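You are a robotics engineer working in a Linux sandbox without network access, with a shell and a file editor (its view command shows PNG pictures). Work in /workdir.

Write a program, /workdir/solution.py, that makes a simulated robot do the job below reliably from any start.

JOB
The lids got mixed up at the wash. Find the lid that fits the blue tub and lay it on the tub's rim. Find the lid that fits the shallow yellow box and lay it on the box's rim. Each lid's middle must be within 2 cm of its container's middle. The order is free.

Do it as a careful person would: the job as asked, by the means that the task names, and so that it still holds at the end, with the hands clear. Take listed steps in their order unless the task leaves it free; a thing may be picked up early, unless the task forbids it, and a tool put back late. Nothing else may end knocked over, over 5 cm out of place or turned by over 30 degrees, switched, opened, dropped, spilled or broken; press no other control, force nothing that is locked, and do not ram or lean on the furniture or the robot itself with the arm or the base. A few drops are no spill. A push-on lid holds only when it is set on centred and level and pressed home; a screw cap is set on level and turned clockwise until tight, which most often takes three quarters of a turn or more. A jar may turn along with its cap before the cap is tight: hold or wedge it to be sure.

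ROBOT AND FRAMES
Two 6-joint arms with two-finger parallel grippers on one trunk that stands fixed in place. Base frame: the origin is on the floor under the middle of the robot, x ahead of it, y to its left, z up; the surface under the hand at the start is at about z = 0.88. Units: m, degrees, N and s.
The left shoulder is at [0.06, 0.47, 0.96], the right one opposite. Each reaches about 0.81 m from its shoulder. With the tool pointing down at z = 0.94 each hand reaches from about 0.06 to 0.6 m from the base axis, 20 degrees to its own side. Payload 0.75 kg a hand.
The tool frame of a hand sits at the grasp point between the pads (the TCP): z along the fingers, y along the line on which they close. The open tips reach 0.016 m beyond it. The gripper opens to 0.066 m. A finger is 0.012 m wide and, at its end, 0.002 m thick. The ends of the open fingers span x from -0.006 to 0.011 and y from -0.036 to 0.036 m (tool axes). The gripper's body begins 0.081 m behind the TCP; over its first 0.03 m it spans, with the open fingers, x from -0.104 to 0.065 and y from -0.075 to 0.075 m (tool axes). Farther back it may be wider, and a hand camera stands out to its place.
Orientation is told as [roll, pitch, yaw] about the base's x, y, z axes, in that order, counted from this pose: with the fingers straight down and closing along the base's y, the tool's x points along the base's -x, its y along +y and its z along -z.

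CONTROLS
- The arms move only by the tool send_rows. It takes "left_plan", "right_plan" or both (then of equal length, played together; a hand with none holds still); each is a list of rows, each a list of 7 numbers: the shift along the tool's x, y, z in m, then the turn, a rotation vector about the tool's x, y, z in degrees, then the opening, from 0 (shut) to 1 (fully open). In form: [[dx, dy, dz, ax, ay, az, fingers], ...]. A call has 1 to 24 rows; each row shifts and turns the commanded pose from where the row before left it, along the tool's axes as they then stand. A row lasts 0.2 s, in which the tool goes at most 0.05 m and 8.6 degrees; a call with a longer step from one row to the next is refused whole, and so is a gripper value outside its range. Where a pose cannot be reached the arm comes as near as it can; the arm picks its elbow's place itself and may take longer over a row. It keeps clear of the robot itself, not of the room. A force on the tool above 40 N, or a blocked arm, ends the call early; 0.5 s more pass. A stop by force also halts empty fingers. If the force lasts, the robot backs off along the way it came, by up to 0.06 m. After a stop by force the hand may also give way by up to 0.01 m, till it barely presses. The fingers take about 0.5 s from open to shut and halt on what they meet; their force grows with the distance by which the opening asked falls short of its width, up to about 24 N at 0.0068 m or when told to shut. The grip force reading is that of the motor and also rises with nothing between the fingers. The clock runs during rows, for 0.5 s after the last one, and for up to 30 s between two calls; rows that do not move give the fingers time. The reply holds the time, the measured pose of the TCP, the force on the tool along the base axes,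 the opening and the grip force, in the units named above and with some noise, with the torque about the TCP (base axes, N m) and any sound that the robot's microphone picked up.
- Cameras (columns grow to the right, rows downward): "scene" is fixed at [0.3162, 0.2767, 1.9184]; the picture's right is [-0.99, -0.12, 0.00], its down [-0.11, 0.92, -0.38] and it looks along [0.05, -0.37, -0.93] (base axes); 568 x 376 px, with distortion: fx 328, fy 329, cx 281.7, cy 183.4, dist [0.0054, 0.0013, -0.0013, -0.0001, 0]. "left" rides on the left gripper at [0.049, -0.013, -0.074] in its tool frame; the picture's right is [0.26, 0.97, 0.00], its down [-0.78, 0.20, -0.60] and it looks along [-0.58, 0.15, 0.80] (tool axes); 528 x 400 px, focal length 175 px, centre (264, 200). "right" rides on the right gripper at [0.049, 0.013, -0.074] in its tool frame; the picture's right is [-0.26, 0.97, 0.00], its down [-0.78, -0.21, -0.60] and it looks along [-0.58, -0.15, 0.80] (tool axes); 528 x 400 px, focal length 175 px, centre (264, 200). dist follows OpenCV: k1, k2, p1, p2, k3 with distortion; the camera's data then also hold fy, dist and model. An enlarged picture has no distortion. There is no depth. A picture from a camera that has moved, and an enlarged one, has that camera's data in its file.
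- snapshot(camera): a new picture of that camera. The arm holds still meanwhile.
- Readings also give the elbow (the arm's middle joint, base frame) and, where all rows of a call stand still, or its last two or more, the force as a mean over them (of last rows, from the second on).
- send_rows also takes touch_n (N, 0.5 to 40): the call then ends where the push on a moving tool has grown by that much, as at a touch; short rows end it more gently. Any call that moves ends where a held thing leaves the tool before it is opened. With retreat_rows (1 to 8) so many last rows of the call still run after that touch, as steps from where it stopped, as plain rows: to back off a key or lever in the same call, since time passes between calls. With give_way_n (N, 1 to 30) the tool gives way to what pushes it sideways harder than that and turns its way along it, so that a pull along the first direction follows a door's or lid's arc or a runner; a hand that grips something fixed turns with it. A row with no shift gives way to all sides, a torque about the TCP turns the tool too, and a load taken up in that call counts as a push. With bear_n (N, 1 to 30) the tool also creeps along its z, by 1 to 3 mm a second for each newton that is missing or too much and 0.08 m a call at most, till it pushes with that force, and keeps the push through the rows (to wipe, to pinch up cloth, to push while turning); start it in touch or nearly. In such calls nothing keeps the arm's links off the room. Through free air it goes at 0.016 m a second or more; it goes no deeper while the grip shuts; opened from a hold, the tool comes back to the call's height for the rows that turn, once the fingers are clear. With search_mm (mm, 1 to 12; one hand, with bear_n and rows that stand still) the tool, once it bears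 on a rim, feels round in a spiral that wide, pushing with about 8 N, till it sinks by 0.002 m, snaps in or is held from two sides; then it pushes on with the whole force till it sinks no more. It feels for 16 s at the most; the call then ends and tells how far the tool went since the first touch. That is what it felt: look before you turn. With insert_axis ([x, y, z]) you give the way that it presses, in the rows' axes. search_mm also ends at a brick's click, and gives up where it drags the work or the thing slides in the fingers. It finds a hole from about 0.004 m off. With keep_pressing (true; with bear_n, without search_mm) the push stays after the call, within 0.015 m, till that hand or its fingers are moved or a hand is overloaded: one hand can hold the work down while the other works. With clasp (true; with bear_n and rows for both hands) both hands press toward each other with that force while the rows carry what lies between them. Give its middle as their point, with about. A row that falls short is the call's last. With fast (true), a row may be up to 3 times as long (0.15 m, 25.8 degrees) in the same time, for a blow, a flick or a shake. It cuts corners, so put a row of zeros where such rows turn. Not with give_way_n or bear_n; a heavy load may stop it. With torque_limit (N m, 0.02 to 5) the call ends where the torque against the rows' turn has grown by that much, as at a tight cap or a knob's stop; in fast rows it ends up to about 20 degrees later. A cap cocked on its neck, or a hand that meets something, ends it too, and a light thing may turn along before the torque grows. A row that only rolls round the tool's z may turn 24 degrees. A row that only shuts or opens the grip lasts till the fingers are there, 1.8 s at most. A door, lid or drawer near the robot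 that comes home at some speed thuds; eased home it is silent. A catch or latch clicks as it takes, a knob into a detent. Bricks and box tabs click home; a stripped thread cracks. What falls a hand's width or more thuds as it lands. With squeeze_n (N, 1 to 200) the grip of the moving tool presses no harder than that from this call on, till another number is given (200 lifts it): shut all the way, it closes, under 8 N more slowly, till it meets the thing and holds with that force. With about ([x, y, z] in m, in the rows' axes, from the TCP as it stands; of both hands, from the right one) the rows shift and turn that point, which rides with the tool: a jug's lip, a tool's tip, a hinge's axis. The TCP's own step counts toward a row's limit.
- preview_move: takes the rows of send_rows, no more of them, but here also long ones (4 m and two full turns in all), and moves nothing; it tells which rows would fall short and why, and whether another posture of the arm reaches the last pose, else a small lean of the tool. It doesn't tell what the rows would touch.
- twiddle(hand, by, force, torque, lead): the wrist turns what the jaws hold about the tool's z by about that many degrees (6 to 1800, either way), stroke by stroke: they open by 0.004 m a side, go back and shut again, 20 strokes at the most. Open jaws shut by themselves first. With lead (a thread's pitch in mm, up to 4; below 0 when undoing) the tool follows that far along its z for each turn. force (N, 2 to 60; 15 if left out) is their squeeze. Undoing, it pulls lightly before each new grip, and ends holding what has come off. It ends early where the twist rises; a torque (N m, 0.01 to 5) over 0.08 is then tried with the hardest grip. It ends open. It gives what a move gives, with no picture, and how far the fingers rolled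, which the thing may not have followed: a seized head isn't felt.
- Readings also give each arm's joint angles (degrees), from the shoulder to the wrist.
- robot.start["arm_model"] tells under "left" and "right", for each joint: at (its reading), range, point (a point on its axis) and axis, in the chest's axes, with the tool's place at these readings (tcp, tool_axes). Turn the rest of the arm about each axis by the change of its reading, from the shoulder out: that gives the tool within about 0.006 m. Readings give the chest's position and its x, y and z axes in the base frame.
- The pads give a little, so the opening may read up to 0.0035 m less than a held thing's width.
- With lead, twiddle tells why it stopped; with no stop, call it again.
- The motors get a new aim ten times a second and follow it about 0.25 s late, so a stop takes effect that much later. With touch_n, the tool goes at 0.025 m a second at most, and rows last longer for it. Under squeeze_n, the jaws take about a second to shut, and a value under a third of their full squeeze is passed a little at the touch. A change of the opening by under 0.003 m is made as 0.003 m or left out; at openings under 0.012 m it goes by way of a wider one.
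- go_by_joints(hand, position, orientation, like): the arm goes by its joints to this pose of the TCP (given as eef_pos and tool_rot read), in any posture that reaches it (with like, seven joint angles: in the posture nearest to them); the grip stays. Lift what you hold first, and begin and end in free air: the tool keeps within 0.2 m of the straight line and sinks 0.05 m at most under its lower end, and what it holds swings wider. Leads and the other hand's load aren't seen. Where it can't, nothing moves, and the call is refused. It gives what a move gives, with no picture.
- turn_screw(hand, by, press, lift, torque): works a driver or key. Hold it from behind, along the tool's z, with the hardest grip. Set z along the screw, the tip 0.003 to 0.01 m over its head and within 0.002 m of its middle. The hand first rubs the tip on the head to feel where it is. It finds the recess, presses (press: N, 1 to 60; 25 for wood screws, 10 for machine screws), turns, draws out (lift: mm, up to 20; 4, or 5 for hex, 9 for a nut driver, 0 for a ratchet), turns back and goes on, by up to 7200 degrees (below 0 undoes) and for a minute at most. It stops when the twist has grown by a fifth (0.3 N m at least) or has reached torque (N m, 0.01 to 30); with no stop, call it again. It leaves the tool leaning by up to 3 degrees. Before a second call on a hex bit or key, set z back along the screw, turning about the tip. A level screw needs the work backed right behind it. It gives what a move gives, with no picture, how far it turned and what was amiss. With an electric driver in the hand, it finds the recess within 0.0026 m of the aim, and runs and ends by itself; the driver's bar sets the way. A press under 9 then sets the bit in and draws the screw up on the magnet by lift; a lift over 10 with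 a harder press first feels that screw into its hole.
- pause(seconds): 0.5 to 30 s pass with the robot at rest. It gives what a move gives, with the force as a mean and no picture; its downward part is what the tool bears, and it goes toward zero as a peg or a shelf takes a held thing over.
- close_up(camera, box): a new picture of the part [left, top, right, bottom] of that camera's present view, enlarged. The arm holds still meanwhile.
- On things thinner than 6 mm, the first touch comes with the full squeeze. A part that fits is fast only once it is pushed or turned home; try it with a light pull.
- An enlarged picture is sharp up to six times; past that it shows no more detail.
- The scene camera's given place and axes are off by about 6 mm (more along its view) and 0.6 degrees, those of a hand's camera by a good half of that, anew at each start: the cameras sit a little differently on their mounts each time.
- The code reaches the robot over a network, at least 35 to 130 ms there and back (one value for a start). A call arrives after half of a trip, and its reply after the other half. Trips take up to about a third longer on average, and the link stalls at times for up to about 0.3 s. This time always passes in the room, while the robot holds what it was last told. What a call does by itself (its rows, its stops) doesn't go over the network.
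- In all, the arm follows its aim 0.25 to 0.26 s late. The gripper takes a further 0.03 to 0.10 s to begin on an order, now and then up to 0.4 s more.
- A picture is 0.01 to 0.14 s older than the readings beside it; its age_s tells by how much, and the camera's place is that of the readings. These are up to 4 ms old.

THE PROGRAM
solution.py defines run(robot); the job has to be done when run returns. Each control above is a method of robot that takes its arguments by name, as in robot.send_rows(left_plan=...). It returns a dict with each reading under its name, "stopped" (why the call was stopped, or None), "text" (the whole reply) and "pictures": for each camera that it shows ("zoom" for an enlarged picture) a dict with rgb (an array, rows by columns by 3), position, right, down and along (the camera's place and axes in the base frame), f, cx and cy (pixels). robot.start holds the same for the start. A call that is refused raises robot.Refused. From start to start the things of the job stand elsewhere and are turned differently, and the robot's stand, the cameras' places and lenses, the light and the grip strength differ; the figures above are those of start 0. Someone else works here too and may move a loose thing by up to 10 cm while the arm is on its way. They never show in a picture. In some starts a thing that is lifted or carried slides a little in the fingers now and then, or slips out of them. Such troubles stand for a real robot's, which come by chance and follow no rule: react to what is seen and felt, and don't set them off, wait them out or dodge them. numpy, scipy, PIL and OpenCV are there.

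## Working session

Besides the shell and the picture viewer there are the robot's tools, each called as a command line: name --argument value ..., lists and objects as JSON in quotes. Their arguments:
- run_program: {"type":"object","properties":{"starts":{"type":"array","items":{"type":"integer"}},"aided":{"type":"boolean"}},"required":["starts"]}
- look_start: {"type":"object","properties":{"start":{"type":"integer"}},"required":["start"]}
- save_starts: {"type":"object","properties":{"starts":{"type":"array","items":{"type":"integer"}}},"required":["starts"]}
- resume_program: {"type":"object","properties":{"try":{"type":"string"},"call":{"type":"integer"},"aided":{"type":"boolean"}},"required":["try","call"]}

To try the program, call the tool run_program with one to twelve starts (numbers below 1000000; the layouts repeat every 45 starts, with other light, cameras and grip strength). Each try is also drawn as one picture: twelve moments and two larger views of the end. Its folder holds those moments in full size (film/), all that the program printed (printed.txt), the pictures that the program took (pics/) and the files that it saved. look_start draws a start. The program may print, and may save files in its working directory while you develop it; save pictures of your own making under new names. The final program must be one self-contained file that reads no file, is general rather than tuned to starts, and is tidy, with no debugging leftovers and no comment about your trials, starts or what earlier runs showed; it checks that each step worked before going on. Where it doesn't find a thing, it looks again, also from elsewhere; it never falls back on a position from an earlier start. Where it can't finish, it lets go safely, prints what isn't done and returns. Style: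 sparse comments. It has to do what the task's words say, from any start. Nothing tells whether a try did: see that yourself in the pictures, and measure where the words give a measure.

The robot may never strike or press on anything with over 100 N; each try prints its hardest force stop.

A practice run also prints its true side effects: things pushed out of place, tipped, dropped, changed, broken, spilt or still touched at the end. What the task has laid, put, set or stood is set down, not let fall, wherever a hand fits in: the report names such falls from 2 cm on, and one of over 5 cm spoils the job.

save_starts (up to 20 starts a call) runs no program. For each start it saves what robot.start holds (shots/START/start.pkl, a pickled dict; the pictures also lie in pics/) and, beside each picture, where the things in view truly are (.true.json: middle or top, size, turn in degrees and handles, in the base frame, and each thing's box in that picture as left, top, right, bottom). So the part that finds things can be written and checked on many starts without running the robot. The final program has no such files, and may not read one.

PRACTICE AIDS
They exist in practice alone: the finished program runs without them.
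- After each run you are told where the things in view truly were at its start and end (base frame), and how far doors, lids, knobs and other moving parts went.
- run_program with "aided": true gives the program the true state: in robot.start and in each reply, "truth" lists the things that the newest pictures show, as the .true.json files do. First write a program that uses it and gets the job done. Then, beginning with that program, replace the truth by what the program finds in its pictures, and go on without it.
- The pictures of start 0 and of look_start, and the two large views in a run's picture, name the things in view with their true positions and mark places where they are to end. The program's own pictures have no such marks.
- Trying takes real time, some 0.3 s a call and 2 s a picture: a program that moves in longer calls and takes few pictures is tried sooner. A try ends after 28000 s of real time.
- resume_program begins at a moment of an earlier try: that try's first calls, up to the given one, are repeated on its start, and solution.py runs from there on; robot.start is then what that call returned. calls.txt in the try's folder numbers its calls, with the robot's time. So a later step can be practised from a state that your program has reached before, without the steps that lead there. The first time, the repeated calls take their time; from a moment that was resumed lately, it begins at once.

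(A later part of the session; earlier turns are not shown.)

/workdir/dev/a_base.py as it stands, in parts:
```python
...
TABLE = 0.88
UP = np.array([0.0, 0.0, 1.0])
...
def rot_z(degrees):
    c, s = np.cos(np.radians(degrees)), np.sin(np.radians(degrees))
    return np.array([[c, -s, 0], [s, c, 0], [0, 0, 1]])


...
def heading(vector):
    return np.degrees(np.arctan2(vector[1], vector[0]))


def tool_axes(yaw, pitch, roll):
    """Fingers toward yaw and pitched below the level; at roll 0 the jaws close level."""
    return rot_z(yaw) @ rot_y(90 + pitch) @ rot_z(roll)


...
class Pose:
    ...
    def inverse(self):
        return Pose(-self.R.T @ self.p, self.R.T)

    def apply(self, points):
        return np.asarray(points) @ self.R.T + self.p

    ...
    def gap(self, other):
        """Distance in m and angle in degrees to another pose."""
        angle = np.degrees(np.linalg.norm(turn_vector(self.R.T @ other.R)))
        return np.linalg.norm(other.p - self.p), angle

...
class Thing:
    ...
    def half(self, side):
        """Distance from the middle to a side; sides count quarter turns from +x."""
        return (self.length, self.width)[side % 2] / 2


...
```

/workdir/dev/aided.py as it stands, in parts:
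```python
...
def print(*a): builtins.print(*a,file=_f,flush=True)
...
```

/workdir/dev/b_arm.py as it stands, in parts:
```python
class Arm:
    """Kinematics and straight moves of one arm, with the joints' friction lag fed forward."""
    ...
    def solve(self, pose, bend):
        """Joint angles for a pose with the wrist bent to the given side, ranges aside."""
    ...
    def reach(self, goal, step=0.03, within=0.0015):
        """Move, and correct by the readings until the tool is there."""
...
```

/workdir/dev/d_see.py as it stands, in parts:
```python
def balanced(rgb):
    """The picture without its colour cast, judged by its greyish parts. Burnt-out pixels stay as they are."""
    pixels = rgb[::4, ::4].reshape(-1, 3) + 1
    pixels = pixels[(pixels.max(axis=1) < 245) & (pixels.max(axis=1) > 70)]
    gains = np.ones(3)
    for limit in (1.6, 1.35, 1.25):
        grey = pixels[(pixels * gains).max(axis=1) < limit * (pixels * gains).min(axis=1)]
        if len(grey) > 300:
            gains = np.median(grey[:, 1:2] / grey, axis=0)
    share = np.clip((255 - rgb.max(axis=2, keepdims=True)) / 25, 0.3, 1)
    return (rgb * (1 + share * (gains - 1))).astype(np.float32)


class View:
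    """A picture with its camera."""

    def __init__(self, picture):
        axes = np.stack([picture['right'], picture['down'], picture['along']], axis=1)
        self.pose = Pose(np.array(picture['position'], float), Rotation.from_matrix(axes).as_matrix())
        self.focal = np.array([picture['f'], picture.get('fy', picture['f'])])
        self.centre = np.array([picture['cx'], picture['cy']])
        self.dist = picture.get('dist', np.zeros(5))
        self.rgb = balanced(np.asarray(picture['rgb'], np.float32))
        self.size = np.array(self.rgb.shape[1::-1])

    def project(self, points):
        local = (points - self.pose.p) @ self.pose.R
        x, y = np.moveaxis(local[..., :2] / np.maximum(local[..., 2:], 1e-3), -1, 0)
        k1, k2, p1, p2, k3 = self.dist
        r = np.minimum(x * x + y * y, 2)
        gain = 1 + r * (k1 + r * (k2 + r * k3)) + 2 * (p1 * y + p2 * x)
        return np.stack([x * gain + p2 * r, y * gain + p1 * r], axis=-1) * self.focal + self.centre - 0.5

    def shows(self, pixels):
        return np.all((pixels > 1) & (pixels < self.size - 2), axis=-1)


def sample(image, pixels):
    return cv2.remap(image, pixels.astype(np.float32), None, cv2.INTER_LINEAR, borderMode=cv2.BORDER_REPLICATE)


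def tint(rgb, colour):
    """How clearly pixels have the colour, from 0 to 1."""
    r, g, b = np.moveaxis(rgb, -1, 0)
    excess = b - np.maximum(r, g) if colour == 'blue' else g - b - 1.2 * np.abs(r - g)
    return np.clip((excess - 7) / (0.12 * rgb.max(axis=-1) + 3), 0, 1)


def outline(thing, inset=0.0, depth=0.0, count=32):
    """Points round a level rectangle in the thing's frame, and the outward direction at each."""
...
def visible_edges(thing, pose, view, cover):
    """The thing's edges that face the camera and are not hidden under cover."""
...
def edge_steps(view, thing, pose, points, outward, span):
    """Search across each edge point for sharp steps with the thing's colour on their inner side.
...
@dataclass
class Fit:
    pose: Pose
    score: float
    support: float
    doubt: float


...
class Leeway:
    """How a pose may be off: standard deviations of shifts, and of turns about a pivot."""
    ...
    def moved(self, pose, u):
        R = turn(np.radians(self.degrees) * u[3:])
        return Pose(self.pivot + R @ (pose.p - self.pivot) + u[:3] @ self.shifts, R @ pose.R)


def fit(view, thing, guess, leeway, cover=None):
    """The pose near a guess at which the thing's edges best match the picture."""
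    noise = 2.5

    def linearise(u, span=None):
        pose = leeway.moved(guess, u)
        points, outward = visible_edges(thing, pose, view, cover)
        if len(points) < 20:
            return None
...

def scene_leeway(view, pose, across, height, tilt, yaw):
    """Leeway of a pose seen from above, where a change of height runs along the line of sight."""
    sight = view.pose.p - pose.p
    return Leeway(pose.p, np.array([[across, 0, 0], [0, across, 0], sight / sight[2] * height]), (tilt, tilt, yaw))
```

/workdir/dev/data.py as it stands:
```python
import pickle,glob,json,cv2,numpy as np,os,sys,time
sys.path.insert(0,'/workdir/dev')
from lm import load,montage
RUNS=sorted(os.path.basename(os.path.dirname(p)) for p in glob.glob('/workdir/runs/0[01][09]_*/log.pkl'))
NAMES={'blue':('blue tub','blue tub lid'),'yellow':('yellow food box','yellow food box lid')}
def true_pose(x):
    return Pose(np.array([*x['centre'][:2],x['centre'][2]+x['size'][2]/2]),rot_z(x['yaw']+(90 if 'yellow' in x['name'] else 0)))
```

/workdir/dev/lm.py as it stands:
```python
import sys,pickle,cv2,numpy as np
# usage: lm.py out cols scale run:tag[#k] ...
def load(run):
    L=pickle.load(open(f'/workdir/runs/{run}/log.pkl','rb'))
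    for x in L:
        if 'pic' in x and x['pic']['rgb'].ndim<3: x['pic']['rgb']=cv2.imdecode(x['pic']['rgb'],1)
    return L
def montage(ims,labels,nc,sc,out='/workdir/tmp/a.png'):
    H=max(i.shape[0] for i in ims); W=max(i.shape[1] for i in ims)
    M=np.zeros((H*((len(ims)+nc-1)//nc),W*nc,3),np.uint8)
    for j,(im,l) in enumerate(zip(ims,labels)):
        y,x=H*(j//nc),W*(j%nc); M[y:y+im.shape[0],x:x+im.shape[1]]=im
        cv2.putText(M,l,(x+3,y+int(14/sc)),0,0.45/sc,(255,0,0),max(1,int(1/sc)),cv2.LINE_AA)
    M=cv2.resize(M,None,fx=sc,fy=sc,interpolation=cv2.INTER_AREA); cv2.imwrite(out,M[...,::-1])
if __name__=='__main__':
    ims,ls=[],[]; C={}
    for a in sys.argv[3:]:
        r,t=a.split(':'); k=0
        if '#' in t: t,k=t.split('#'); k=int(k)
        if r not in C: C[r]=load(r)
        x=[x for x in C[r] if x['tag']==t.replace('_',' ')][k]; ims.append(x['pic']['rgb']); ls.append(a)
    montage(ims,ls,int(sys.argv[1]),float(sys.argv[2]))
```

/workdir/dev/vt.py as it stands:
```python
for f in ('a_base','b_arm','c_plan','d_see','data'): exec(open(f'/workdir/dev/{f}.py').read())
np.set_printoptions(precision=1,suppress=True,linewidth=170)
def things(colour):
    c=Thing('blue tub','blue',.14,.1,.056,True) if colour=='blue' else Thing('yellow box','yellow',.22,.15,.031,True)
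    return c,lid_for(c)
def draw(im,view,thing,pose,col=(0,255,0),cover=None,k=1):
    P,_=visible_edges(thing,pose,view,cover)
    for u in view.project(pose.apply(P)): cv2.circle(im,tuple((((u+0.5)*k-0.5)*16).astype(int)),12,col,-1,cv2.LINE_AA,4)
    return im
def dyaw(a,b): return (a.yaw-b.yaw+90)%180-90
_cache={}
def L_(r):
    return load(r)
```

View /workdir/tmp/a.png

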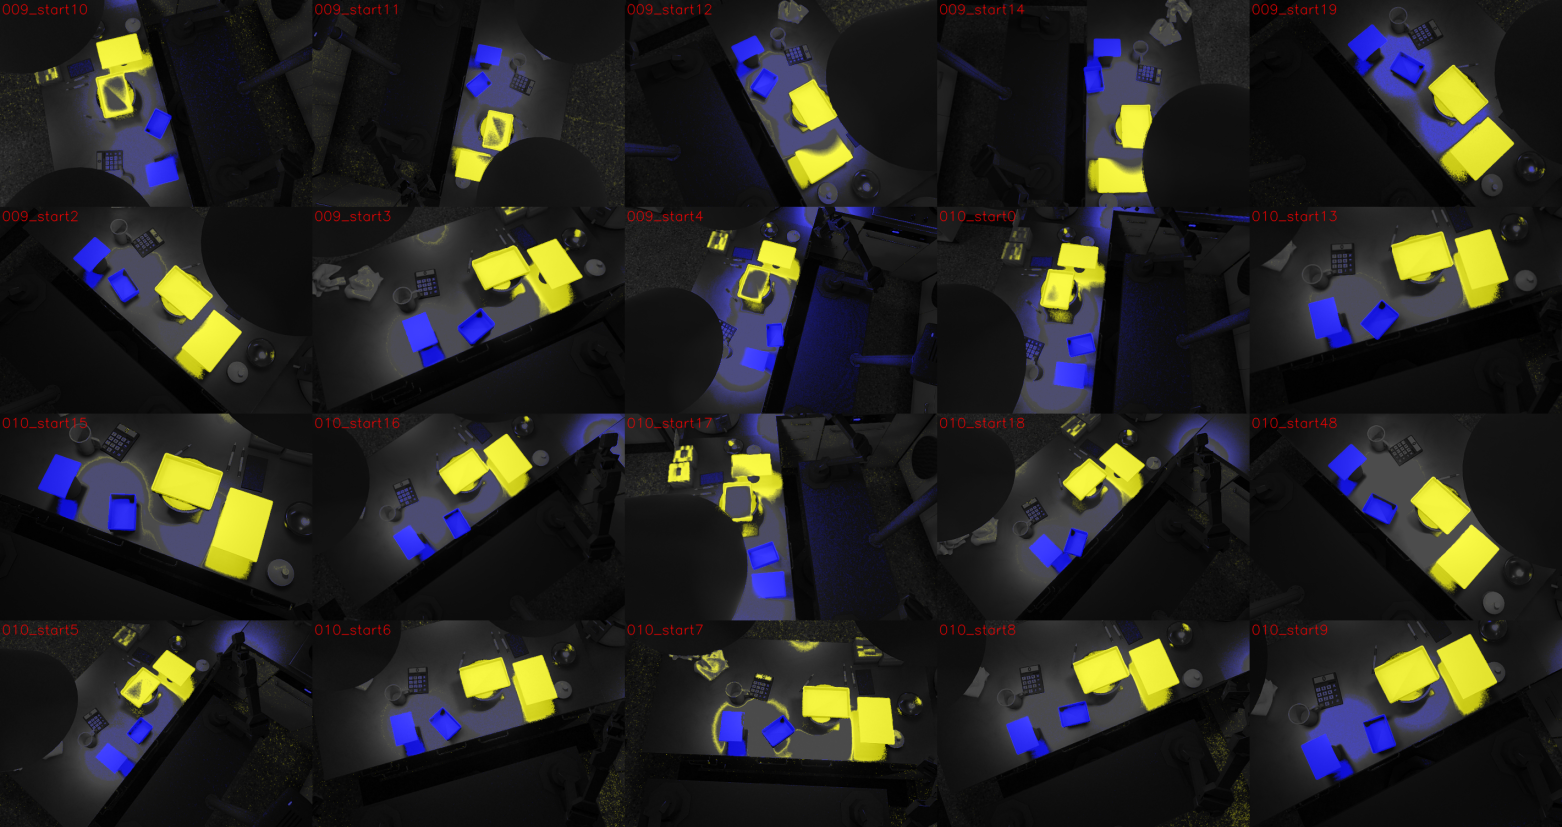

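```bash
cd /workdir; python - <<'E'
p='dev/d_see.py'; s=open(p).read()
s=s.replace('''    pixels = rgb[::4, ::4].reshape(-1, 3) + 1
    pixels = pixels[(pixels.max(axis=1) < 245) & (pixels.max(axis=1) > 70)]
''','''    pixels = rgb[::4, ::4].reshape(-1, 3) + 1
    white = max(225, np.percentile(pixels.min(axis=1), 99))
    pixels = pixels[(pixels.max(axis=1) < white - 10) & (pixels.max(axis=1) > 70)]
''')
s=s.replace("share = np.clip((255 - rgb.max(axis=2, keepdims=True)) / 25, 0.3, 1)","share = np.clip((white - 5 - rgb.min(axis=2, keepdims=True)) / 35, 0, 1)")
s=s.replace('''    excess = b - np.maximum(r, g) if colour == 'blue' else g - b - 1.2 * np.abs(r - g)
''','''    excess = 0.96 * b - np.maximum(r, g) + 2 if colour == 'blue' else g - b - 1.2 * np.abs(r - g)
''')
s+='''def sightings(view, thing, count=4):
    """Rough level poses of the best rectangles of the thing's colour and size anywhere within reach."""
    cell = 0.003
    grid = np.stack(np.meshgrid(np.arange(0.12, 0.9, cell), np.arange(-0.8, 0.8, cell), 0), axis=-1)[:, :, 0]
    radius = int(thing.length / cell * 0.65)
    around = np.stack(np.meshgrid(*[np.arange(-radius, radius + 1) * cell] * 2, 0), axis=-1)[:, :, 0]
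    best = np.zeros(grid.shape[:2] + (3,))
    for z in TABLE + np.array([0.01, 0.07, 0.13, 0.19]):
        pixels = view.project(grid + UP * z)
        rgb = cv2.GaussianBlur(sample(view.rgb, pixels), (0, 0), 0.8)
        colour = (tint(rgb, thing.colour) * view.shows(pixels)).astype(np.float32)
        # Slopes are squared as complex numbers, so that opposite ones add up and crossing ones cancel.
        slopes = np.sum((np.gradient(rgb, axis=1) + 1j * np.gradient(rgb, axis=0)) ** 2, axis=2)
        slopes *= cv2.dilate(colour, np.ones((3, 3))) / (np.abs(slopes) + 150)
        for yaw in range(0, 180, 6):
            beyond = np.abs(around @ rot_z(yaw))[..., :2] - [thing.half(0), thing.half(1)]
            border = np.exp(-0.5 * (beyond.max(axis=2) / 0.004) ** 2)
            border *= np.sign(beyond[..., 0] - beyond[..., 1]) / border.sum()
            body = (beyond.max(axis=2) < 0) * 1.0
            edges = cv2.filter2D((slopes * np.exp(-2j * np.radians(yaw))).real.astype(np.float32), -1, border)
            score = edges * np.sqrt(np.maximum(cv2.filter2D(colour, -1, body / body.sum()), 0))
            better = score > best[..., 0]
            best[better] = np.stack(np.broadcast_arrays(score[better], z, yaw), axis=1)
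    poses = []
    while len(poses) < count and best[..., 0].max() > 0.08:
        at = np.unravel_index(best[..., 0].argmax(), grid.shape[:2])
        pose = Pose(grid[at] + UP * best[at][1], rot_z(best[at][2]))
        poses.append(pose)
        for z in np.unique(best[..., 1]):
            spot = pose.p + (view.pose.p - pose.p) * (z - pose.p[2]) / (view.pose.p[2] - pose.p[2])
            best[(best[..., 1] == z) & (np.linalg.norm((grid - spot)[..., :2], axis=2) < 0.5 * thing.width), 0] = 0
    return poses


'''
open(p,'w').write(s)
E
cat > dev/t3.py <<'E'
exec(open('/workdir/dev/vt.py').read())
for r in RUNS:
    L=load(r); x=L[0]; v=View(x['pic']); line=r[4:].ljust(8)
    for col in NAMES:
        c,l=things(col); t0=time.time(); S=sightings(v,c); dt=time.time()-t0
        T=[true_pose(x['truth'][n]) for n in NAMES[col]]
        for s in S:
            d=[np.linalg.norm(v.project(s.p)-v.project(t.p)) for t in T]; k=int(np.argmin(d))
            fs=[fit(v,th,s,scene_leeway(v,s,0.008,0.04,0.01,5)) for th in (c,l)]
            line+=' %s(%2.0f %2.0f)%.2f/%.2f'%('CL'[k] if d[k]<15 else '-',min(d[k],99),dyaw(s,T[k]),*[f.score if f else 0 for f in fs])
        line+=' |'
    print(line)
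print(dt)
E
python dev/t3.py
```

```text
start10  C( 5 -1)0.68/0.49 L( 5  0)0.54/0.75 -(17  0)0.24/0.34 C(12 -1)0.41/0.36 | L( 4  0)0.60/0.73 C( 5  0)0.49/0.35 -(23  0)0.28/0.37 -(26 84)0.40/0.33 |
start11  L( 4  0)0.62/0.78 C( 3 -3)0.68/0.50 C(13 -3)0.46/0.44 -(15  3)0.29/0.19 | C( 1  0)0.59/0.44 L( 0  0)0.42/0.37 -(25  0)0.24/0.23 -(25 84)0.32/0.18 |
start12  L( 4  0)0.51/0.77 C( 3  1)0.66/0.48 C(14  1)0.36/0.18 L(13  0)0.21/0.31 | C( 2  0)0.60/0.45 L( 4  0)0.31/0.39 -(25  0)0.24/0.28 -(37 -90)0.21/0.27 |
start14  L( 2  0)0.58/0.77 C( 6 -2)0.60/0.39 C(10 -2)0.59/0.41 L(14  0)0.18/0.27 | C( 4  0)0.39/0.32 L( 3  0)0.32/0.39 -(26  0)0.18/0.22 -(36 -90)0.17/0.15 |
start19  C( 6  0)0.62/0.47 L( 6  0)0.50/0.76 -(18  0)0.36/0.19 -(17  0)0.20/0.30 | C( 5  0)0.69/0.57 L( 5  0)0.53/0.76 -(32  0)0.29/0.35 -(31  0)0.27/0.33 |
start2   L( 1  0)0.50/0.76 C( 2 -3)0.54/0.52 -(19  0)0.20/0.30 -(21  0)0.17/0.26 | C( 2  0)0.70/0.64 L( 2  0)0.46/0.64 -(25  0)0.30/0.38 -(29  0)0.25/0.29 |
start3   C( 4  2)0.64/0.65 L( 6  0)0.54/0.78 -(33  0)0.25/0.41 -(18  2)0.28/0.35 | C( 3  0)0.67/0.63 L( 2  0)0.54/0.83 -(45  0)0.21/0.27 -(25  0)0.26/0.30 |
start4   C( 3 -2)0.70/0.47 L( 4  0)0.46/0.64 -(19  0)0.43/0.50 -(18 -2)0.34/0.18 | L( 6  0)0.55/0.65 C( 6  0)0.45/0.24 -(24 -90)0.45/0.44 -(20 84)0.37/0.15 |
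start0   C( 3 -2)0.70/0.47 L( 3  0)0.49/0.71 -(19  0)0.33/0.40 -(15 -2)0.50/0.38 | L( 4  0)0.63/0.82 C( 0  0)0.66/0.75 -(19  0)0.37/0.37 -(17 -84)0.28/0.30 |
start13  C( 3 -3)0.63/0.54 L( 4  0)0.48/0.79 -(21  0)0.20/0.35 -(23  3)0.31/0.29 | L( 5  0)0.50/0.82 C( 4  0)0.67/0.53 -(30  0)0.23/0.36 -(35  0)0.23/0.28 |
start15  L( 4  0)0.45/0.73 C( 5 -1)0.53/0.49 -(18 -1)0.33/0.26 -(23 89)0.25/0.29 | C( 4  0)0.69/0.65 L( 5  0)0.49/0.77 -(32  0)0.31/0.45 -(33  0)0.29/0.37 |
start16  C( 4 -1)0.62/0.61 L( 4  0)0.52/0.79 -(22  0)0.30/0.40 C(12 -1)0.55/0.18 | L( 4  0)0.57/0.81 C( 4  0)0.69/0.63 -(30  0)0.31/0.38 -(25  0)0.25/0.29 |
start17  C( 1  2)0.73/0.52 L( 2  0)0.48/0.64 -(21  0)0.25/0.34 -(18  2)0.27/0.21 | L( 1  0)0.35/0.39 C( 1  0)0.36/0.15 -(99  6)0.30/0.19 -(22 -84)0.23/0.21 |
start18  C( 4  3)0.67/0.56 L( 4  0)0.54/0.75 -(16  3)0.33/0.25 -(25  0)0.33/0.37 | L( 3  0)0.59/0.84 C( 4  0)0.69/0.65 -(25  0)0.27/0.34 -(34  0)0.28/0.26 |
start48  L( 5  0)0.51/0.77 C( 5  2)0.49/0.36 -(17  0)0.21/0.32 -(24  0)0.17/0.26 | C( 4  0)0.72/0.62 L( 5  0)0.51/0.74 -(33  0)0.27/0.35 -(26  0)0.28/0.27 |
start5   C( 5  0)0.69/0.59 L( 3  0)0.56/0.73 -(17  0)0.37/0.48 -(17 84)0.29/0.28 | L( 6  0)0.61/0.84 C( 7  0)0.71/0.70 -(20  0)0.30/0.36 -(24  0)0.25/0.32 |
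start6   C( 8  2)0.66/0.60 L(10  0)0.52/0.75 -(21  2)0.37/0.29 -(22  0)0.26/0.36 | C( 8  0)0.70/0.60 L( 9  0)0.52/0.80 -(24 -6)0.28/0.40 -(19  0)0.26/0.28 |
start7   C( 7  3)0.72/0.45 L( 6  0)0.49/0.71 C(12  3)0.26/0.20 -(24  3)0.48/0.25 | L( 7  0)0.54/0.80 C( 7  0)0.70/0.59 -(36  0)0.26/0.33 -(31  0)0.26/0.28 |
start8   C( 3 -2)0.63/0.49 L( 3  0)0.50/0.78 -(21  0)0.27/0.39 -(21 -86)0.25/0.18 | C( 3  0)0.69/0.58 L( 3  0)0.55/0.82 -(30  0)0.27/0.30 -(30  0)0.29/0.39 |
start9   C( 6  1)0.60/0.53 L( 7  0)0.46/0.79 -(15  1)0.37/0.18 -(17  0)0.21/0.34 | C( 7  0)0.68/0.60 L( 8  0)0.53/0.82 -(34  0)0.23/0.29 -(39 84)0.32/0.26 |
1.942246675491333
```

```bash
cd /workdir; cat > dev/t1.py <<'E'
exec(open('/workdir/dev/vt.py').read())
rng=np.random.default_rng(1); ims=[];ls=[]; Z=[]
for r in RUNS:
    L=load(r); line=r[4:].ljust(8); z=[]
    for col in NAMES:
        for k,tag in enumerate(('pot','lid')):
            x=[x for x in L if x['tag']==col+' '+tag][0]; v=View(x['pic']); T=true_pose(x['truth'][NAMES[col][k]]); th=things(col)[k]
            fs=[]
            for j in range(5):
                lw=scene_leeway(v,T,0.008,0.03,0.01,4); g=lw.moved(T,rng.normal(size=6)*0.7)
                fs.append(fit(v,th,g,scene_leeway(v,g,0.012,0.04,0.01,6)))
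            f=max(fs,key=lambda f:f.score); bad=sum(f.pose.gap(o.pose)[0]>0.003 for o in fs)
            o=fit(v,things(col)[1-k],f.pose,scene_leeway(v,f.pose,0.012,0.04,0.01,6))
            line+='| %3.0f %3.0f %3.0f s%.2f/%.2f u%.2f %s'%(*(f.pose.p-T.p)*1000,f.score,o.score,f.support,bad or ' '); z.append((f.pose.p-T.p)[2]*1000)
            ims.append(draw(x['pic']['rgb'].copy(),v,th,f.pose)); ls.append(r)
    print(line); Z.append(z)
Z=np.array(Z); D=Z-np.median(Z,1,keepdims=True); print(np.median(D,0),D.std(0))
pickle.dump((ims,ls),open('/workdir/tmp/ims.pkl','wb'))
E
python dev/t1.py
```

```text
start10 |   9   9   6 s0.64/0.41 u0.72  |   6  12  -1 s0.74/0.34 u0.83  |   7  10  -2 s0.74/0.49 u0.78  |   7   8  -6 s0.64/0.34 u0.76  
start11 |  11   1  -7 s0.64/0.49 u0.70  |  14   3 -14 s0.71/0.34 u0.81  |   7  -2  -3 s0.67/0.41 u0.76 3|   4  -3  -9 s0.58/0.28 u0.83  
start12 |  11   7  -5 s0.52/0.42 u0.64  |  13   9  -8 s0.72/0.32 u0.80  |   9   3  -2 s0.70/0.57 u0.75  |   8   4  -8 s0.76/0.33 u0.89  
start14 |  -6  -0  -3 s0.59/0.46 u0.66  |  -5   3  -7 s0.70/0.36 u0.77 3|  -5  -2   3 s0.53/0.36 u0.69  |  -4  -2   3 s0.62/0.26 u0.85  
start19 |  12   8   7 s0.58/0.44 u0.70  |  13  10   3 s0.73/0.25 u0.81  |   9   6   7 s0.71/0.48 u0.77  |   9   5  -1 s0.75/0.30 u0.84  
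start2  |   6   6  -9 s0.61/0.43 u0.70 1|   6  11 -16 s0.75/0.31 u0.83  |   3   6  -9 s0.76/0.50 u0.82  |   4   6 -14 s0.79/0.35 u0.88  
start3  |   1 -12 -11 s0.58/0.50 u0.73  |   4 -10 -20 s0.70/0.36 u0.79  |  -1 -11  -7 s0.69/0.39 u0.75  |   3 -15 -12 s0.65/0.33 u0.72  
start4  |  -4   7 -26 s0.48/0.25 u0.67  |  -2   6 -32 s0.37/0.14 u0.90  |  -2   4 -35 s0.75/0.48 u0.80  |  -2   3 -39 s0.66/0.29 u0.80  
start0  |   7  -9  -2 s0.53/0.45 u0.62  |   8  -7  -8 s0.75/0.35 u0.85  |   5  -6   9 s0.65/0.46 u0.73  |   7 -11   6 s0.77/0.31 u0.85  
start13 |   9   7 -16 s0.57/0.37 u0.63  |   8   9 -10 s0.75/0.32 u0.83  |   7   8  -4 s0.65/0.43 u0.73  |  10   5 -11 s0.74/0.29 u0.82  
start15 |   9   2   1 s0.52/0.50 u0.67  |  10   4  -3 s0.74/0.31 u0.82  |   8   2   5 s0.66/0.54 u0.73  |  10   1  -0 s0.78/0.39 u0.86  
start16 |  -9   4  -4 s0.62/0.43 u0.69  |  -6   7 -13 s0.74/0.30 u0.82  | -10   3  -4 s0.70/0.48 u0.75 1| -10   1  -9 s0.78/0.34 u0.86  
start17 |   2  -7  -1 s0.53/0.41 u0.63  |   3  -9 -11 s0.77/0.32 u0.87  |   0  -7  -0 s0.63/0.43 u0.76  |   0  -9  -3 s0.61/0.40 u0.68  
start18 | -13  -4  18 s0.45/0.41 u0.68 2|  -3  -5 -19 s0.74/0.37 u0.84  |  -7  -7  -6 s0.71/0.53 u0.77  |  -5 -10 -10 s0.71/0.29 u0.78  
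start48 |   8  -7   1 s0.61/0.45 u0.75  |   9  -3  -6 s0.75/0.32 u0.83  |   7  -7   4 s0.72/0.47 u0.77  |   7  -8   2 s0.82/0.38 u0.91  
start5  |  11  11 -19 s0.63/0.45 u0.78  |  12  11 -25 s0.77/0.38 u0.86  |  13  10 -24 s0.70/0.47 u0.76  |  14   7 -29 s0.68/0.32 u0.76  
start6  |  14 -21  -8 s0.58/0.39 u0.69  |  16 -17 -18 s0.73/0.33 u0.81  |  12 -20   3 s0.66/0.44 u0.73  |  14 -22   1 s0.73/0.33 u0.82 1
start7  | -12   8  -7 s0.59/0.49 u0.70  |  -8  11 -14 s0.69/0.34 u0.77 1| -12   6 -10 s0.64/0.38 u0.71  | -11   3 -17 s0.69/0.29 u0.77  
start8  |  -0   7   3 s0.58/0.45 u0.71 1|   3  10 -10 s0.78/0.33 u0.87  |  -0   6  -2 s0.70/0.44 u0.78  |  -1   5  -6 s0.79/0.35 u0.87  
start9  |  15   3  10 s0.67/0.51 u0.74  |  13   5   4 s0.76/0.31 u0.84  |  14   3  13 s0.71/0.46 u0.75  |  15   2   8 s0.77/0.34 u0.85  
[ 1.2 -5.2  2.6 -1.4] [6.5 4.1 2.3 2.8]
```

```bash
cd /workdir; python - <<'E'
p='dev/d_see.py'; s=open(p).read()
a=s.index('def fit(view'); b=s.index('def scene_leeway')
s=s[:a]+'''def match(view, thing, guess, leeway, cover, base, blurs, span=None):
    """Distinct fits near guess moved by base, best first, from random draws of edge steps."""
    noise = 2.5
    pose = leeway.moved(guess, base)
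    points, outward = visible_edges(thing, pose, view, cover)
    if len(points) < 20:
        return []
    nudged = [leeway.moved(guess, base + 0.01 * axis) for axis in np.eye(6)]
    pixels = view.project(pose.apply(points))
    rates = np.stack([view.project(other.apply(points)) - pixels for other in nudged], axis=2) / 0.01
    span = span or int(np.clip(2.5 * np.median(np.linalg.norm(rates, axis=2)), 8, 80))
    normals, peaks, weights, colour = edge_steps(view, thing, pose, points, outward, span)
    rates = np.einsum('ni,nik->nk', normals, rates)
    chances = weights.ravel().astype(float) ** 2 + 1e-12
    drawn = np.random.default_rng(0).choice(len(chances), (60 + 8 * span, 6), p=chances / chances.sum())
    rows = rates[drawn // peaks.shape[1]]
    trials = rows.transpose(0, 2, 1) @ np.linalg.solve(rows @ rows.transpose(0, 2, 1) + 2 * np.eye(6),
                                                       peaks.ravel()[drawn][..., None])
    trials = base + np.vstack([np.zeros(6), trials[..., 0]])
    for blur in blurs:
        misses = (peaks - ((trials - base) @ rates.T)[..., None]).astype(np.float32)
        pulls = weights * np.exp(-0.5 * np.minimum((misses / blur) ** 2, 50))
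        nearest = pulls.argmax(axis=2)[..., None]
        miss, pull = (np.take_along_axis(values, nearest, 2)[..., 0] for values in (misses, pulls))
        weighted = pull[:, None] * rates.T / noise ** 2
        information = weighted @ rates + np.eye(6)
        trials = trials + np.linalg.solve(information, weighted @ miss[..., None] - trials[..., None])[..., 0]
    scores = (pull.sum(axis=1) - 0.5 * np.sum(trials ** 2, axis=1)) / (len(points) + 20)
    corners = outline(thing, count=2)[0]
    sway = np.stack([other.apply(corners) - pose.apply(corners) for other in nudged], axis=2) / 0.01
    fits = []
    for k in np.argsort(-scores)[:100]:
        if all(np.abs(rates @ (trials[k] - other.u)).mean() > 2.5 for other in fits):
            doubt = np.sqrt(np.einsum('nik,kl,nil->n', sway, np.linalg.inv(information[k]), sway).max())
            support = pull[k].sum() / (0.1 + 0.9 * colour).sum()
            fits.append(Fit(trials[k], leeway.moved(guess, trials[k]), scores[k], support, doubt))
    return fits


def fit(view, thing, guess, leeway, cover=None):
    """The pose near a guess at which the thing's edges best match the picture."""
    fits = match(view, thing, guess, leeway, cover, np.zeros(6), (5, 4, 3, 2.5))[:4]
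    for span, blurs in (12, (3, 2, 1.5, 1.5)), (6, (1.5, 1.2, 1, 1)):
        fits = [new for old in fits for new in match(view, thing, guess, leeway, cover, old.u, blurs, span)[:1]]
    return max(fits, key=lambda result: result.score, default=Fit(np.zeros(6), guess, 0, 0, 1))


'''+s[b:]
s=s.replace('''class Fit:
    pose: Pose''','''class Fit:
    u: np.ndarray
    pose: Pose''')
open(p,'w').write(s)
E
time python dev/t1.py; python - <<'E'
import sys; sys.path.insert(0,'dev')
exec(open('dev/data.py').read())
ims,ls=pickle.load(open('tmp/ims.pkl','rb'))
idx=[7*4,7*4+1,9*4,13*4,1*4+2,3*4+1]
montage([ims[i] for i in idx],[ls[i] for i in idx],3,0.9)
E
```

```text
start10 |   9  10   5 s0.65/0.45 u0.70  |   6  12  -2 s0.74/0.33 u0.84  |   7  10  -1 s0.73/0.49 u0.78  |   7   8  -6 s0.64/0.36 u0.76  
start11 |  11   1  -6 s0.64/0.44 u0.70  |  14   3 -15 s0.72/0.35 u0.82  |   7  -2  -3 s0.67/0.41 u0.77  |   4  -3  -9 s0.58/0.28 u0.83  
start12 |  11   7  -5 s0.52/0.43 u0.64  |  13   9  -8 s0.72/0.33 u0.80  |   9   4  -3 s0.72/0.57 u0.77  |   8   4  -8 s0.76/0.33 u0.89  
start14 |  -6  -0  -3 s0.58/0.47 u0.65  |  -5   3  -7 s0.71/0.35 u0.79  |  -5  -2   3 s0.53/0.35 u0.68  |  -4  -2   3 s0.62/0.26 u0.85  
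start19 |  12   8   7 s0.57/0.44 u0.70  |  13  10   3 s0.71/0.31 u0.80 3|   9   6   7 s0.71/0.48 u0.76  |   9   5  -1 s0.75/0.32 u0.84  
start2  |   6   6  -9 s0.61/0.43 u0.76  |   6  10 -16 s0.75/0.31 u0.83  |   4   6  -9 s0.76/0.49 u0.82  |   4   6 -14 s0.79/0.37 u0.88  
start3  |   1 -12 -11 s0.59/0.51 u0.75  |   5 -10 -22 s0.71/0.37 u0.80 2|  -1 -11  -7 s0.68/0.39 u0.75  |   4 -17 -14 s0.66/0.38 u0.73  
start4  |  -4   6 -27 s0.49/0.24 u0.68  |  -2   7 -34 s0.36/0.14 u0.88  |  -2   4 -35 s0.75/0.48 u0.80  |  -2   3 -39 s0.66/0.30 u0.80  
start0  |   7  -9   2 s0.53/0.46 u0.63 2|   8  -7  -8 s0.75/0.33 u0.85  |   6  -9   5 s0.67/0.45 u0.74  |   7 -11   6 s0.76/0.33 u0.85  
start13 |   7   8  -2 s0.55/0.37 u0.61 1|   8   9 -10 s0.74/0.31 u0.82  |   7   8  -3 s0.65/0.44 u0.71  |  10   5 -11 s0.74/0.33 u0.82  
start15 |   9   3   1 s0.52/0.51 u0.67  |  10   5  -4 s0.75/0.31 u0.83  |   8   2   5 s0.66/0.49 u0.73  |  10   1  -0 s0.78/0.40 u0.86  
start16 |  -9   4  -4 s0.61/0.41 u0.69  |  -6   7 -13 s0.75/0.30 u0.83  | -10   3  -4 s0.69/0.48 u0.74  | -10   1  -8 s0.78/0.34 u0.86  
start17 |   2  -7  -1 s0.53/0.43 u0.63  |   3  -9 -11 s0.77/0.33 u0.87  |   0  -7  -0 s0.63/0.44 u0.77  |   0 -12  -4 s0.60/0.40 u0.67  
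start18 |  -6  -7 -10 s0.44/0.40 u0.61 4|  -4  -6 -17 s0.76/0.37 u0.86  |  -7  -7  -7 s0.70/0.54 u0.76  |  -5 -10 -10 s0.71/0.35 u0.78  
start48 |   8  -7   2 s0.61/0.46 u0.75  |   9  -3  -6 s0.77/0.33 u0.85  |   7  -7   5 s0.73/0.47 u0.78  |   7  -8   2 s0.82/0.38 u0.91  
start5  |  11  11 -18 s0.63/0.44 u0.78  |  12  11 -24 s0.77/0.38 u0.85  |  13  10 -24 s0.71/0.47 u0.79  |  14   7 -29 s0.69/0.35 u0.77  
start6  |  14 -21  -7 s0.57/0.38 u0.68  |  16 -18 -16 s0.72/0.33 u0.80  |  11 -20   4 s0.67/0.44 u0.74  |  14 -22   1 s0.73/0.34 u0.82 1
start7  | -12   8  -7 s0.59/0.44 u0.71  |  -8  11 -14 s0.68/0.33 u0.76  | -12   6  -9 s0.65/0.38 u0.71  | -11   3 -16 s0.70/0.33 u0.78  
start8  |  -0   7   3 s0.58/0.45 u0.71 1|   3  10 -10 s0.77/0.32 u0.86  |   0   6  -4 s0.70/0.46 u0.78 3|  -1   5  -6 s0.79/0.35 u0.87  
start9  |  15   3   9 s0.67/0.49 u0.75  |  13   5   4 s0.75/0.34 u0.83  |  14   3  13 s0.72/0.44 u0.76  |  15   2   8 s0.77/0.35 u0.85  
[ 1.4 -4.7  2.8 -1.4] [3.1 3.7 1.9 2.6]
real	1m17.279s
user	1m50.396s
sys	0m0.602s
```

View /workdir/tmp/a.png

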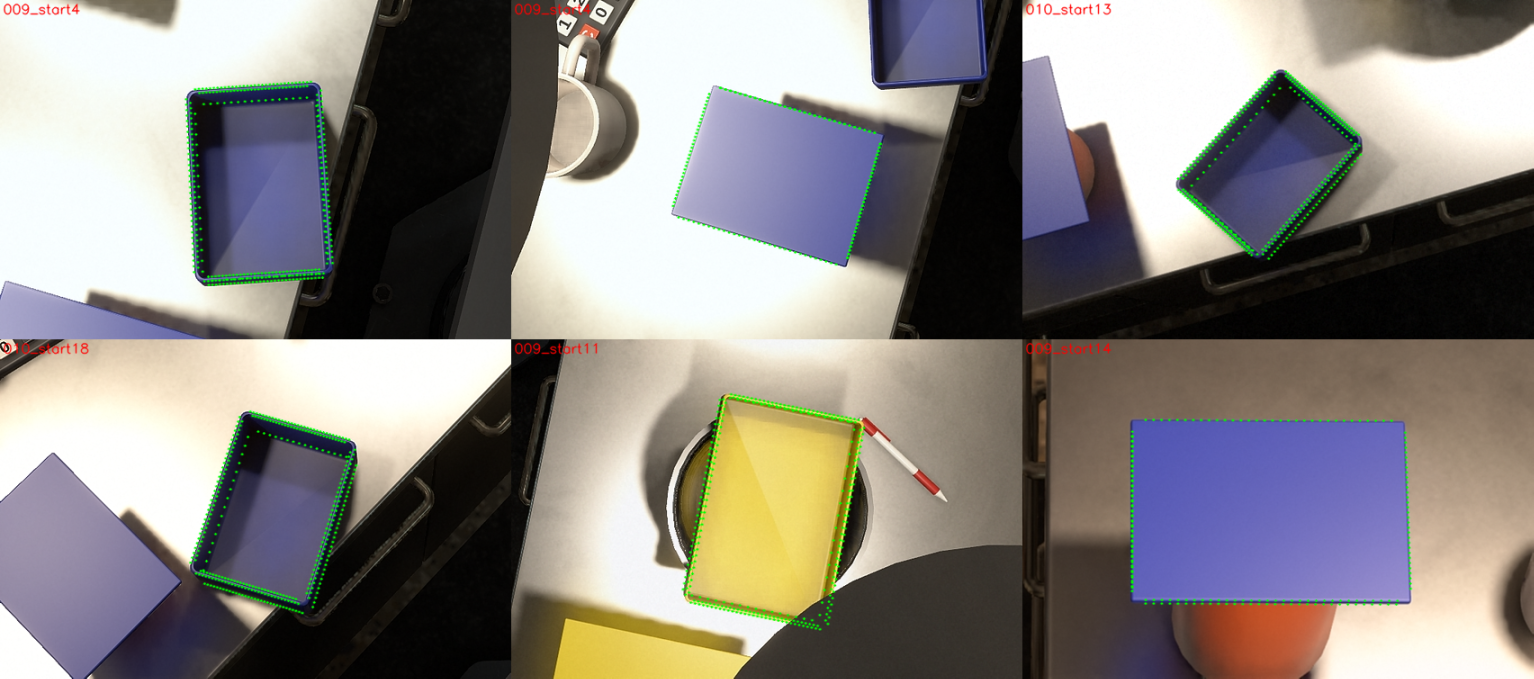

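```bash
cd /workdir; python - <<'E'
p='dev/d_see.py'; s=open(p).read()
a=s.index('def balanced'); b=s.index('class View')
s=s[:a]+'''def colour_cast(rgb):
    """Channel gains that make the greyish parts of a picture grey, and the level at which it burns out."""
    pixels = rgb[::4, ::4].reshape(-1, 3) + 1
    white = max(225, np.percentile(pixels.min(axis=1), 99))
    pixels = pixels[(pixels.max(axis=1) < white - 10) & (pixels.max(axis=1) > 70)]
    gains = np.ones(3)
    for limit in (1.6, 1.35, 1.25):
        grey = pixels[(pixels * gains).max(axis=1) < limit * (pixels * gains).min(axis=1)]
        if len(grey) > 300:
            gains = np.median(grey[:, 1:2] / grey, axis=0)
    return gains, white


'''+s[b:]
s=s.replace("def __init__(self, picture):","def __init__(self, picture, cast=None):")
s=s.replace('''        self.rgb = balanced(np.asarray(picture['rgb'], np.float32))
        self.size = np.array(self.rgb.shape[1::-1])
''','''        rgb = np.asarray(picture['rgb'], np.float32)
        self.size = np.array(rgb.shape[1::-1])
        self.cast = gains, white = cast or colour_cast(rgb)
        unburnt = np.clip((white - 5 - rgb.min(axis=2, keepdims=True)) / 35, 0, 1)
        self.rgb = (rgb * (1 + unburnt * (gains - 1))).astype(np.float32)
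''')
open(p,'w').write(s)
E
sed -i "s/v=View(x\['pic'\]); T=/v=View(x['pic'],View(L[0]['pic']).cast); T=/" dev/t1.py
cat >> dev/vt.py <<'E'
def tool(rd,side):
    return Pose(np.array(rd[side+'_eef_pos']),Rotation.from_euler('xyz',rd[side+'_tool_rot'],degrees=True).as_matrix()@Arm.FINGERS_DOWN)
def get(L,tag,k=0):
    X=[x for x in L if x['tag']==tag]; return X[k] if len(X)>max(k,-k-1) else None
def flat(g):
    return Pose(np.array([*g.p[:2],-0.004]),tool_axes(heading(g.R[:,2]),0,np.copysign(90,g.R[2,1])))
E
cat > dev/t4.py <<'E'
exec(open('/workdir/dev/vt.py').read())
rng=np.random.default_rng(1); ims=[];ls=[];R=[]
def survey(x,side,th,T,n=3):
    v=View(x['pic']); t=tool(x['rd'],side); fs=[]
    for j in range(n):
        g=T+rng.normal(size=3)*0.008
        fs.append(fit(v,th,g,Leeway(t.apply([0,0,-0.17]),np.eye(3)*0.014,(3,3,3))))
    f=max(fs,key=lambda f:f.score); Es=[t.inverse()@T@o.pose.inverse()@t for o in [f]+fs]
    bad=sum(Es[0].gap(e)[0]>0.004 for e in Es[1:])
    ims.append(draw(x['pic']['rgb'].copy(),v,th,f.pose)); ls.append(r+x['tag'])
    return Es[0],'s%.2f u%.2f d%2.0f %s'%(f.score,f.support,f.doubt*1000,bad or ' ')
for r in RUNS:
    if not r.startswith('010'): continue
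    L=load(r)
    for col in NAMES:
        c,l=things(col); side=get(L,col+' plan')['arm']; x=get(L,col+' survey'); T=true_pose(x['truth'][NAMES[col][1]])
        E,txt=survey(x,side,l,T); line=r[4:].ljust(8)+col[0]+' E %3.0f %3.0f %3.0f a%.1f '%(*E.p*1000,Pose(np.zeros(3),np.eye(3)).gap(E)[1])+txt
        grip=flat(T.inverse()@tool(get(L,col+' take')['rd'],side)@E)
        for tag in ('highcam','overcam'):
            x=get(L,col+' '+tag); C=true_pose(x['truth'][NAMES[col][0]]); E2,txt=survey(x,side,c,C)
            P=tool(x['rd'],side)@E2@grip.inverse(); tl=x['truth'][NAMES[col][1]]; e=(P.apply([0,0,-0.004])-tl['centre'])*1000
            line+='| %4.0f %3.0f %4.0f y%4.1f t%2.0f/%2d '%(*e,dyaw(P,true_pose(tl)),P.tilt,tl['tilt'])+txt
        print(line)
pickle.dump((ims,ls),open('/workdir/tmp/ims.pkl','wb'))
E
cat > dev/show.py <<'E'
import sys; sys.path.insert(0,'/workdir/dev')
exec(open('/workdir/dev/data.py').read())
ims,ls=pickle.load(open('/workdir/tmp/ims.pkl','rb'))
idx=list(eval(sys.argv[1])); montage([ims[i] for i in idx],[ls[i] for i in idx],int(sys.argv[2]),float(sys.argv[3]))
E
time python dev/t4.py
```

```text
start0  b E  -2   3  -1 a2.3 s0.49 u0.62 d 3  |   -6   7    3 y 0.3 t 2/ 3 s0.55 u0.61 d 2 1|  -22   1   16 y 0.4 t13/11 s0.46 u0.50 d 3 1
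start0  y E   4   9 -22 a7.0 s0.55 u0.69 d 5  |   56 247  116 y89.5 t 1/ 0 s0.43 u0.70 d 4 2|   25 183   72 y83.8 t 6/ 0 s0.44 u0.58 d 4 1
start13 b E   7  -9 -16 a3.2 s0.55 u0.70 d 4  |   -1  -1    5 y-0.0 t 4/ 4 s0.59 u0.70 d 2  |   -3   1    5 y 0.3 t11/10 s0.52 u0.69 d 2  
start13 y E  -1   6  -7 a2.9 s0.53 u0.68 d 5  |  -38 -37   27 y-1.6 t 6/ 1 s0.43 u0.49 d 4  |  -13  -7  -26 y 1.3 t11/ 3 s0.48 u0.81 d22 2
start15 b E   0   5  -2 a1.6 s0.49 u0.64 d 4  |   -2   6   -0 y-0.5 t 2/ 2 s0.57 u0.68 d 2 1|   -2   3   -3 y-0.3 t11/11 s0.38 u0.70 d 2 1
start15 y E   7   6 -11 a2.6 s0.47 u0.67 d 6 1|   -2 -34    8 y-1.4 t 3/ 1 s0.46 u0.59 d 3  |   -4 -22  -22 y-2.8 t 7/ 3 s0.52 u0.78 d 6 2
start16 b E  -6   0   3 a1.1 s0.55 u0.68 d 3  |   -1   7    6 y 0.8 t 1/ 1 s0.55 u0.64 d 3  |  -17   7   16 y 1.7 t 8/10 s0.43 u0.57 d 2 1
start16 y E  -4   6   4 a2.9 s0.51 u0.70 d 6  |  -46 -13    3 y-0.4 t 8/ 5 s0.46 u0.52 d 3  |   -7 -42    0 y-2.1 t 2/ 2 s0.49 u0.57 d 3 1
start17 b E   6  -1   1 a1.5 s0.51 u0.65 d 4  |    1  -4    4 y 0.2 t 2/ 1 s0.61 u0.67 d 2 1|  -99 -24   31 y-1.6 t 9/ 9 s0.49 u0.61 d 3 2
start17 y E  -3 -12   2 a5.1 s0.26 u0.77 d11  |    0  -1    2 y-0.2 t 5/ 3 s0.71 u0.78 d 3  |  -21  -3   42 y 4.1 t 3/ 6 s0.40 u0.50 d 6 2
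start18 b E   3 -10  -9 a3.1 s0.56 u0.69 d 4  |   -2  -1    5 y 0.2 t 4/ 4 s0.53 u0.63 d 2  |   -2   1    4 y 0.0 t11/10 s0.42 u0.57 d 1  
start18 y E  -4  -6   3 a3.4 s0.26 u0.80 d 8 2|   -4  -5    2 y-0.6 t 3/ 3 s0.51 u0.67 d 3 2|   10 -29   22 y-2.8 t 6/ 3 s0.39 u0.47 d 3 2
start48 b E -22   5  -4 a7.0 s0.64 u0.72 d 3  |   -2  -2    2 y 0.2 t 7/ 9 s0.59 u0.71 d 2  |   -1   1    4 y 0.6 t 8/ 6 s0.53 u0.69 d 2  
start48 y E  -9  -9   8 a2.1 s0.59 u0.77 d 9 2|   -1  -2    0 y-1.2 t 3/ 2 s0.67 u0.75 d 3  |  -18 -11   -7 y-1.1 t 2/ 5 s0.44 u0.52 d 9 2
start5  b E   5  12  14 a5.4 s0.58 u0.68 d 3  |    0  -5    3 y-1.8 t 4/ 6 s0.35 u0.67 d 3  |    1  -7    3 y-0.7 t 9/ 9 s0.29 u0.70 d 3  
start5  y E   1   7  -3 a2.7 s0.55 u0.73 d 9 2|   -3   9    3 y 2.2 t 1/ 2 s0.65 u0.72 d 3  |   -9   5    4 y 3.8 t 3/ 2 s0.58 u0.68 d 3  
start6  b E -10  -8 -12 a3.8 s0.49 u0.61 d 3  |   -1  -8   10 y-1.3 t 3/ 4 s0.55 u0.59 d 2  |   -5  -3    6 y-1.0 t 8/ 7 s0.41 u0.61 d 2 1
start6  y E  -5  -2   4 a2.8 s0.40 u0.70 d10 1|   -6   7    5 y-1.1 t 3/ 3 s0.64 u0.73 d 3  |  -42  -3  -12 y 2.4 t 7/ 4 s0.54 u0.72 d 5 2
start7  b E  -4   9  13 a3.1 s0.56 u0.66 d 3  |    0   3    2 y-0.9 t 4/ 3 s0.58 u0.69 d 2  |  -64  61   57 y-2.6 t 4/12 s0.39 u0.55 d 4 2
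start7  y E  -1  -3 -10 a3.4 s0.54 u0.71 d10 1|    7  -1   -2 y-2.9 t 5/ 4 s0.70 u0.78 d 3 2|  -16  -9    8 y-2.6 t 7/ 5 s0.51 u0.60 d 4 1
start8  b E  -7   6  -3 a4.0 s0.59 u0.69 d 4  |  -66  -4   53 y-1.3 t 3/ 3 s0.34 u0.60 d 4 2|  -14   8  -51 y 4.7 t 3/11 s0.36 u0.64 d 3 2
start8  y E   1   5  -9 a3.0 s0.21 u0.67 d11 1|   -1 -14    5 y 0.6 t 4/ 3 s0.52 u0.58 d 3  |   14 -30   21 y 2.6 t10/ 3 s0.38 u0.50 d 4 1
start9  b E -14   8  -3 a4.7 s0.57 u0.67 d 3  |   -0   3   -2 y-0.6 t 3/ 2 s0.57 u0.64 d 2  |   -1   2   -3 y-0.9 t12/11 s0.53 u0.57 d 1  
start9  y E   7  -2  -4 a2.3 s0.58 u0.72 d 5 1|  -37 -15   21 y 1.8 t 6/ 2 s0.54 u0.59 d 3  |  -12 -52    5 y 0.8 t 3/ 3 s0.49 u0.54 d 4 2
real	0m48.318s
user	1m7.331s
sys	0m0.559s
```

```bash
cd /workdir; python dev/show.py "[10,16,22,58,55,69+1,27,33,63,45,51,39]" 4 0.78
```

```text
(no output)
```

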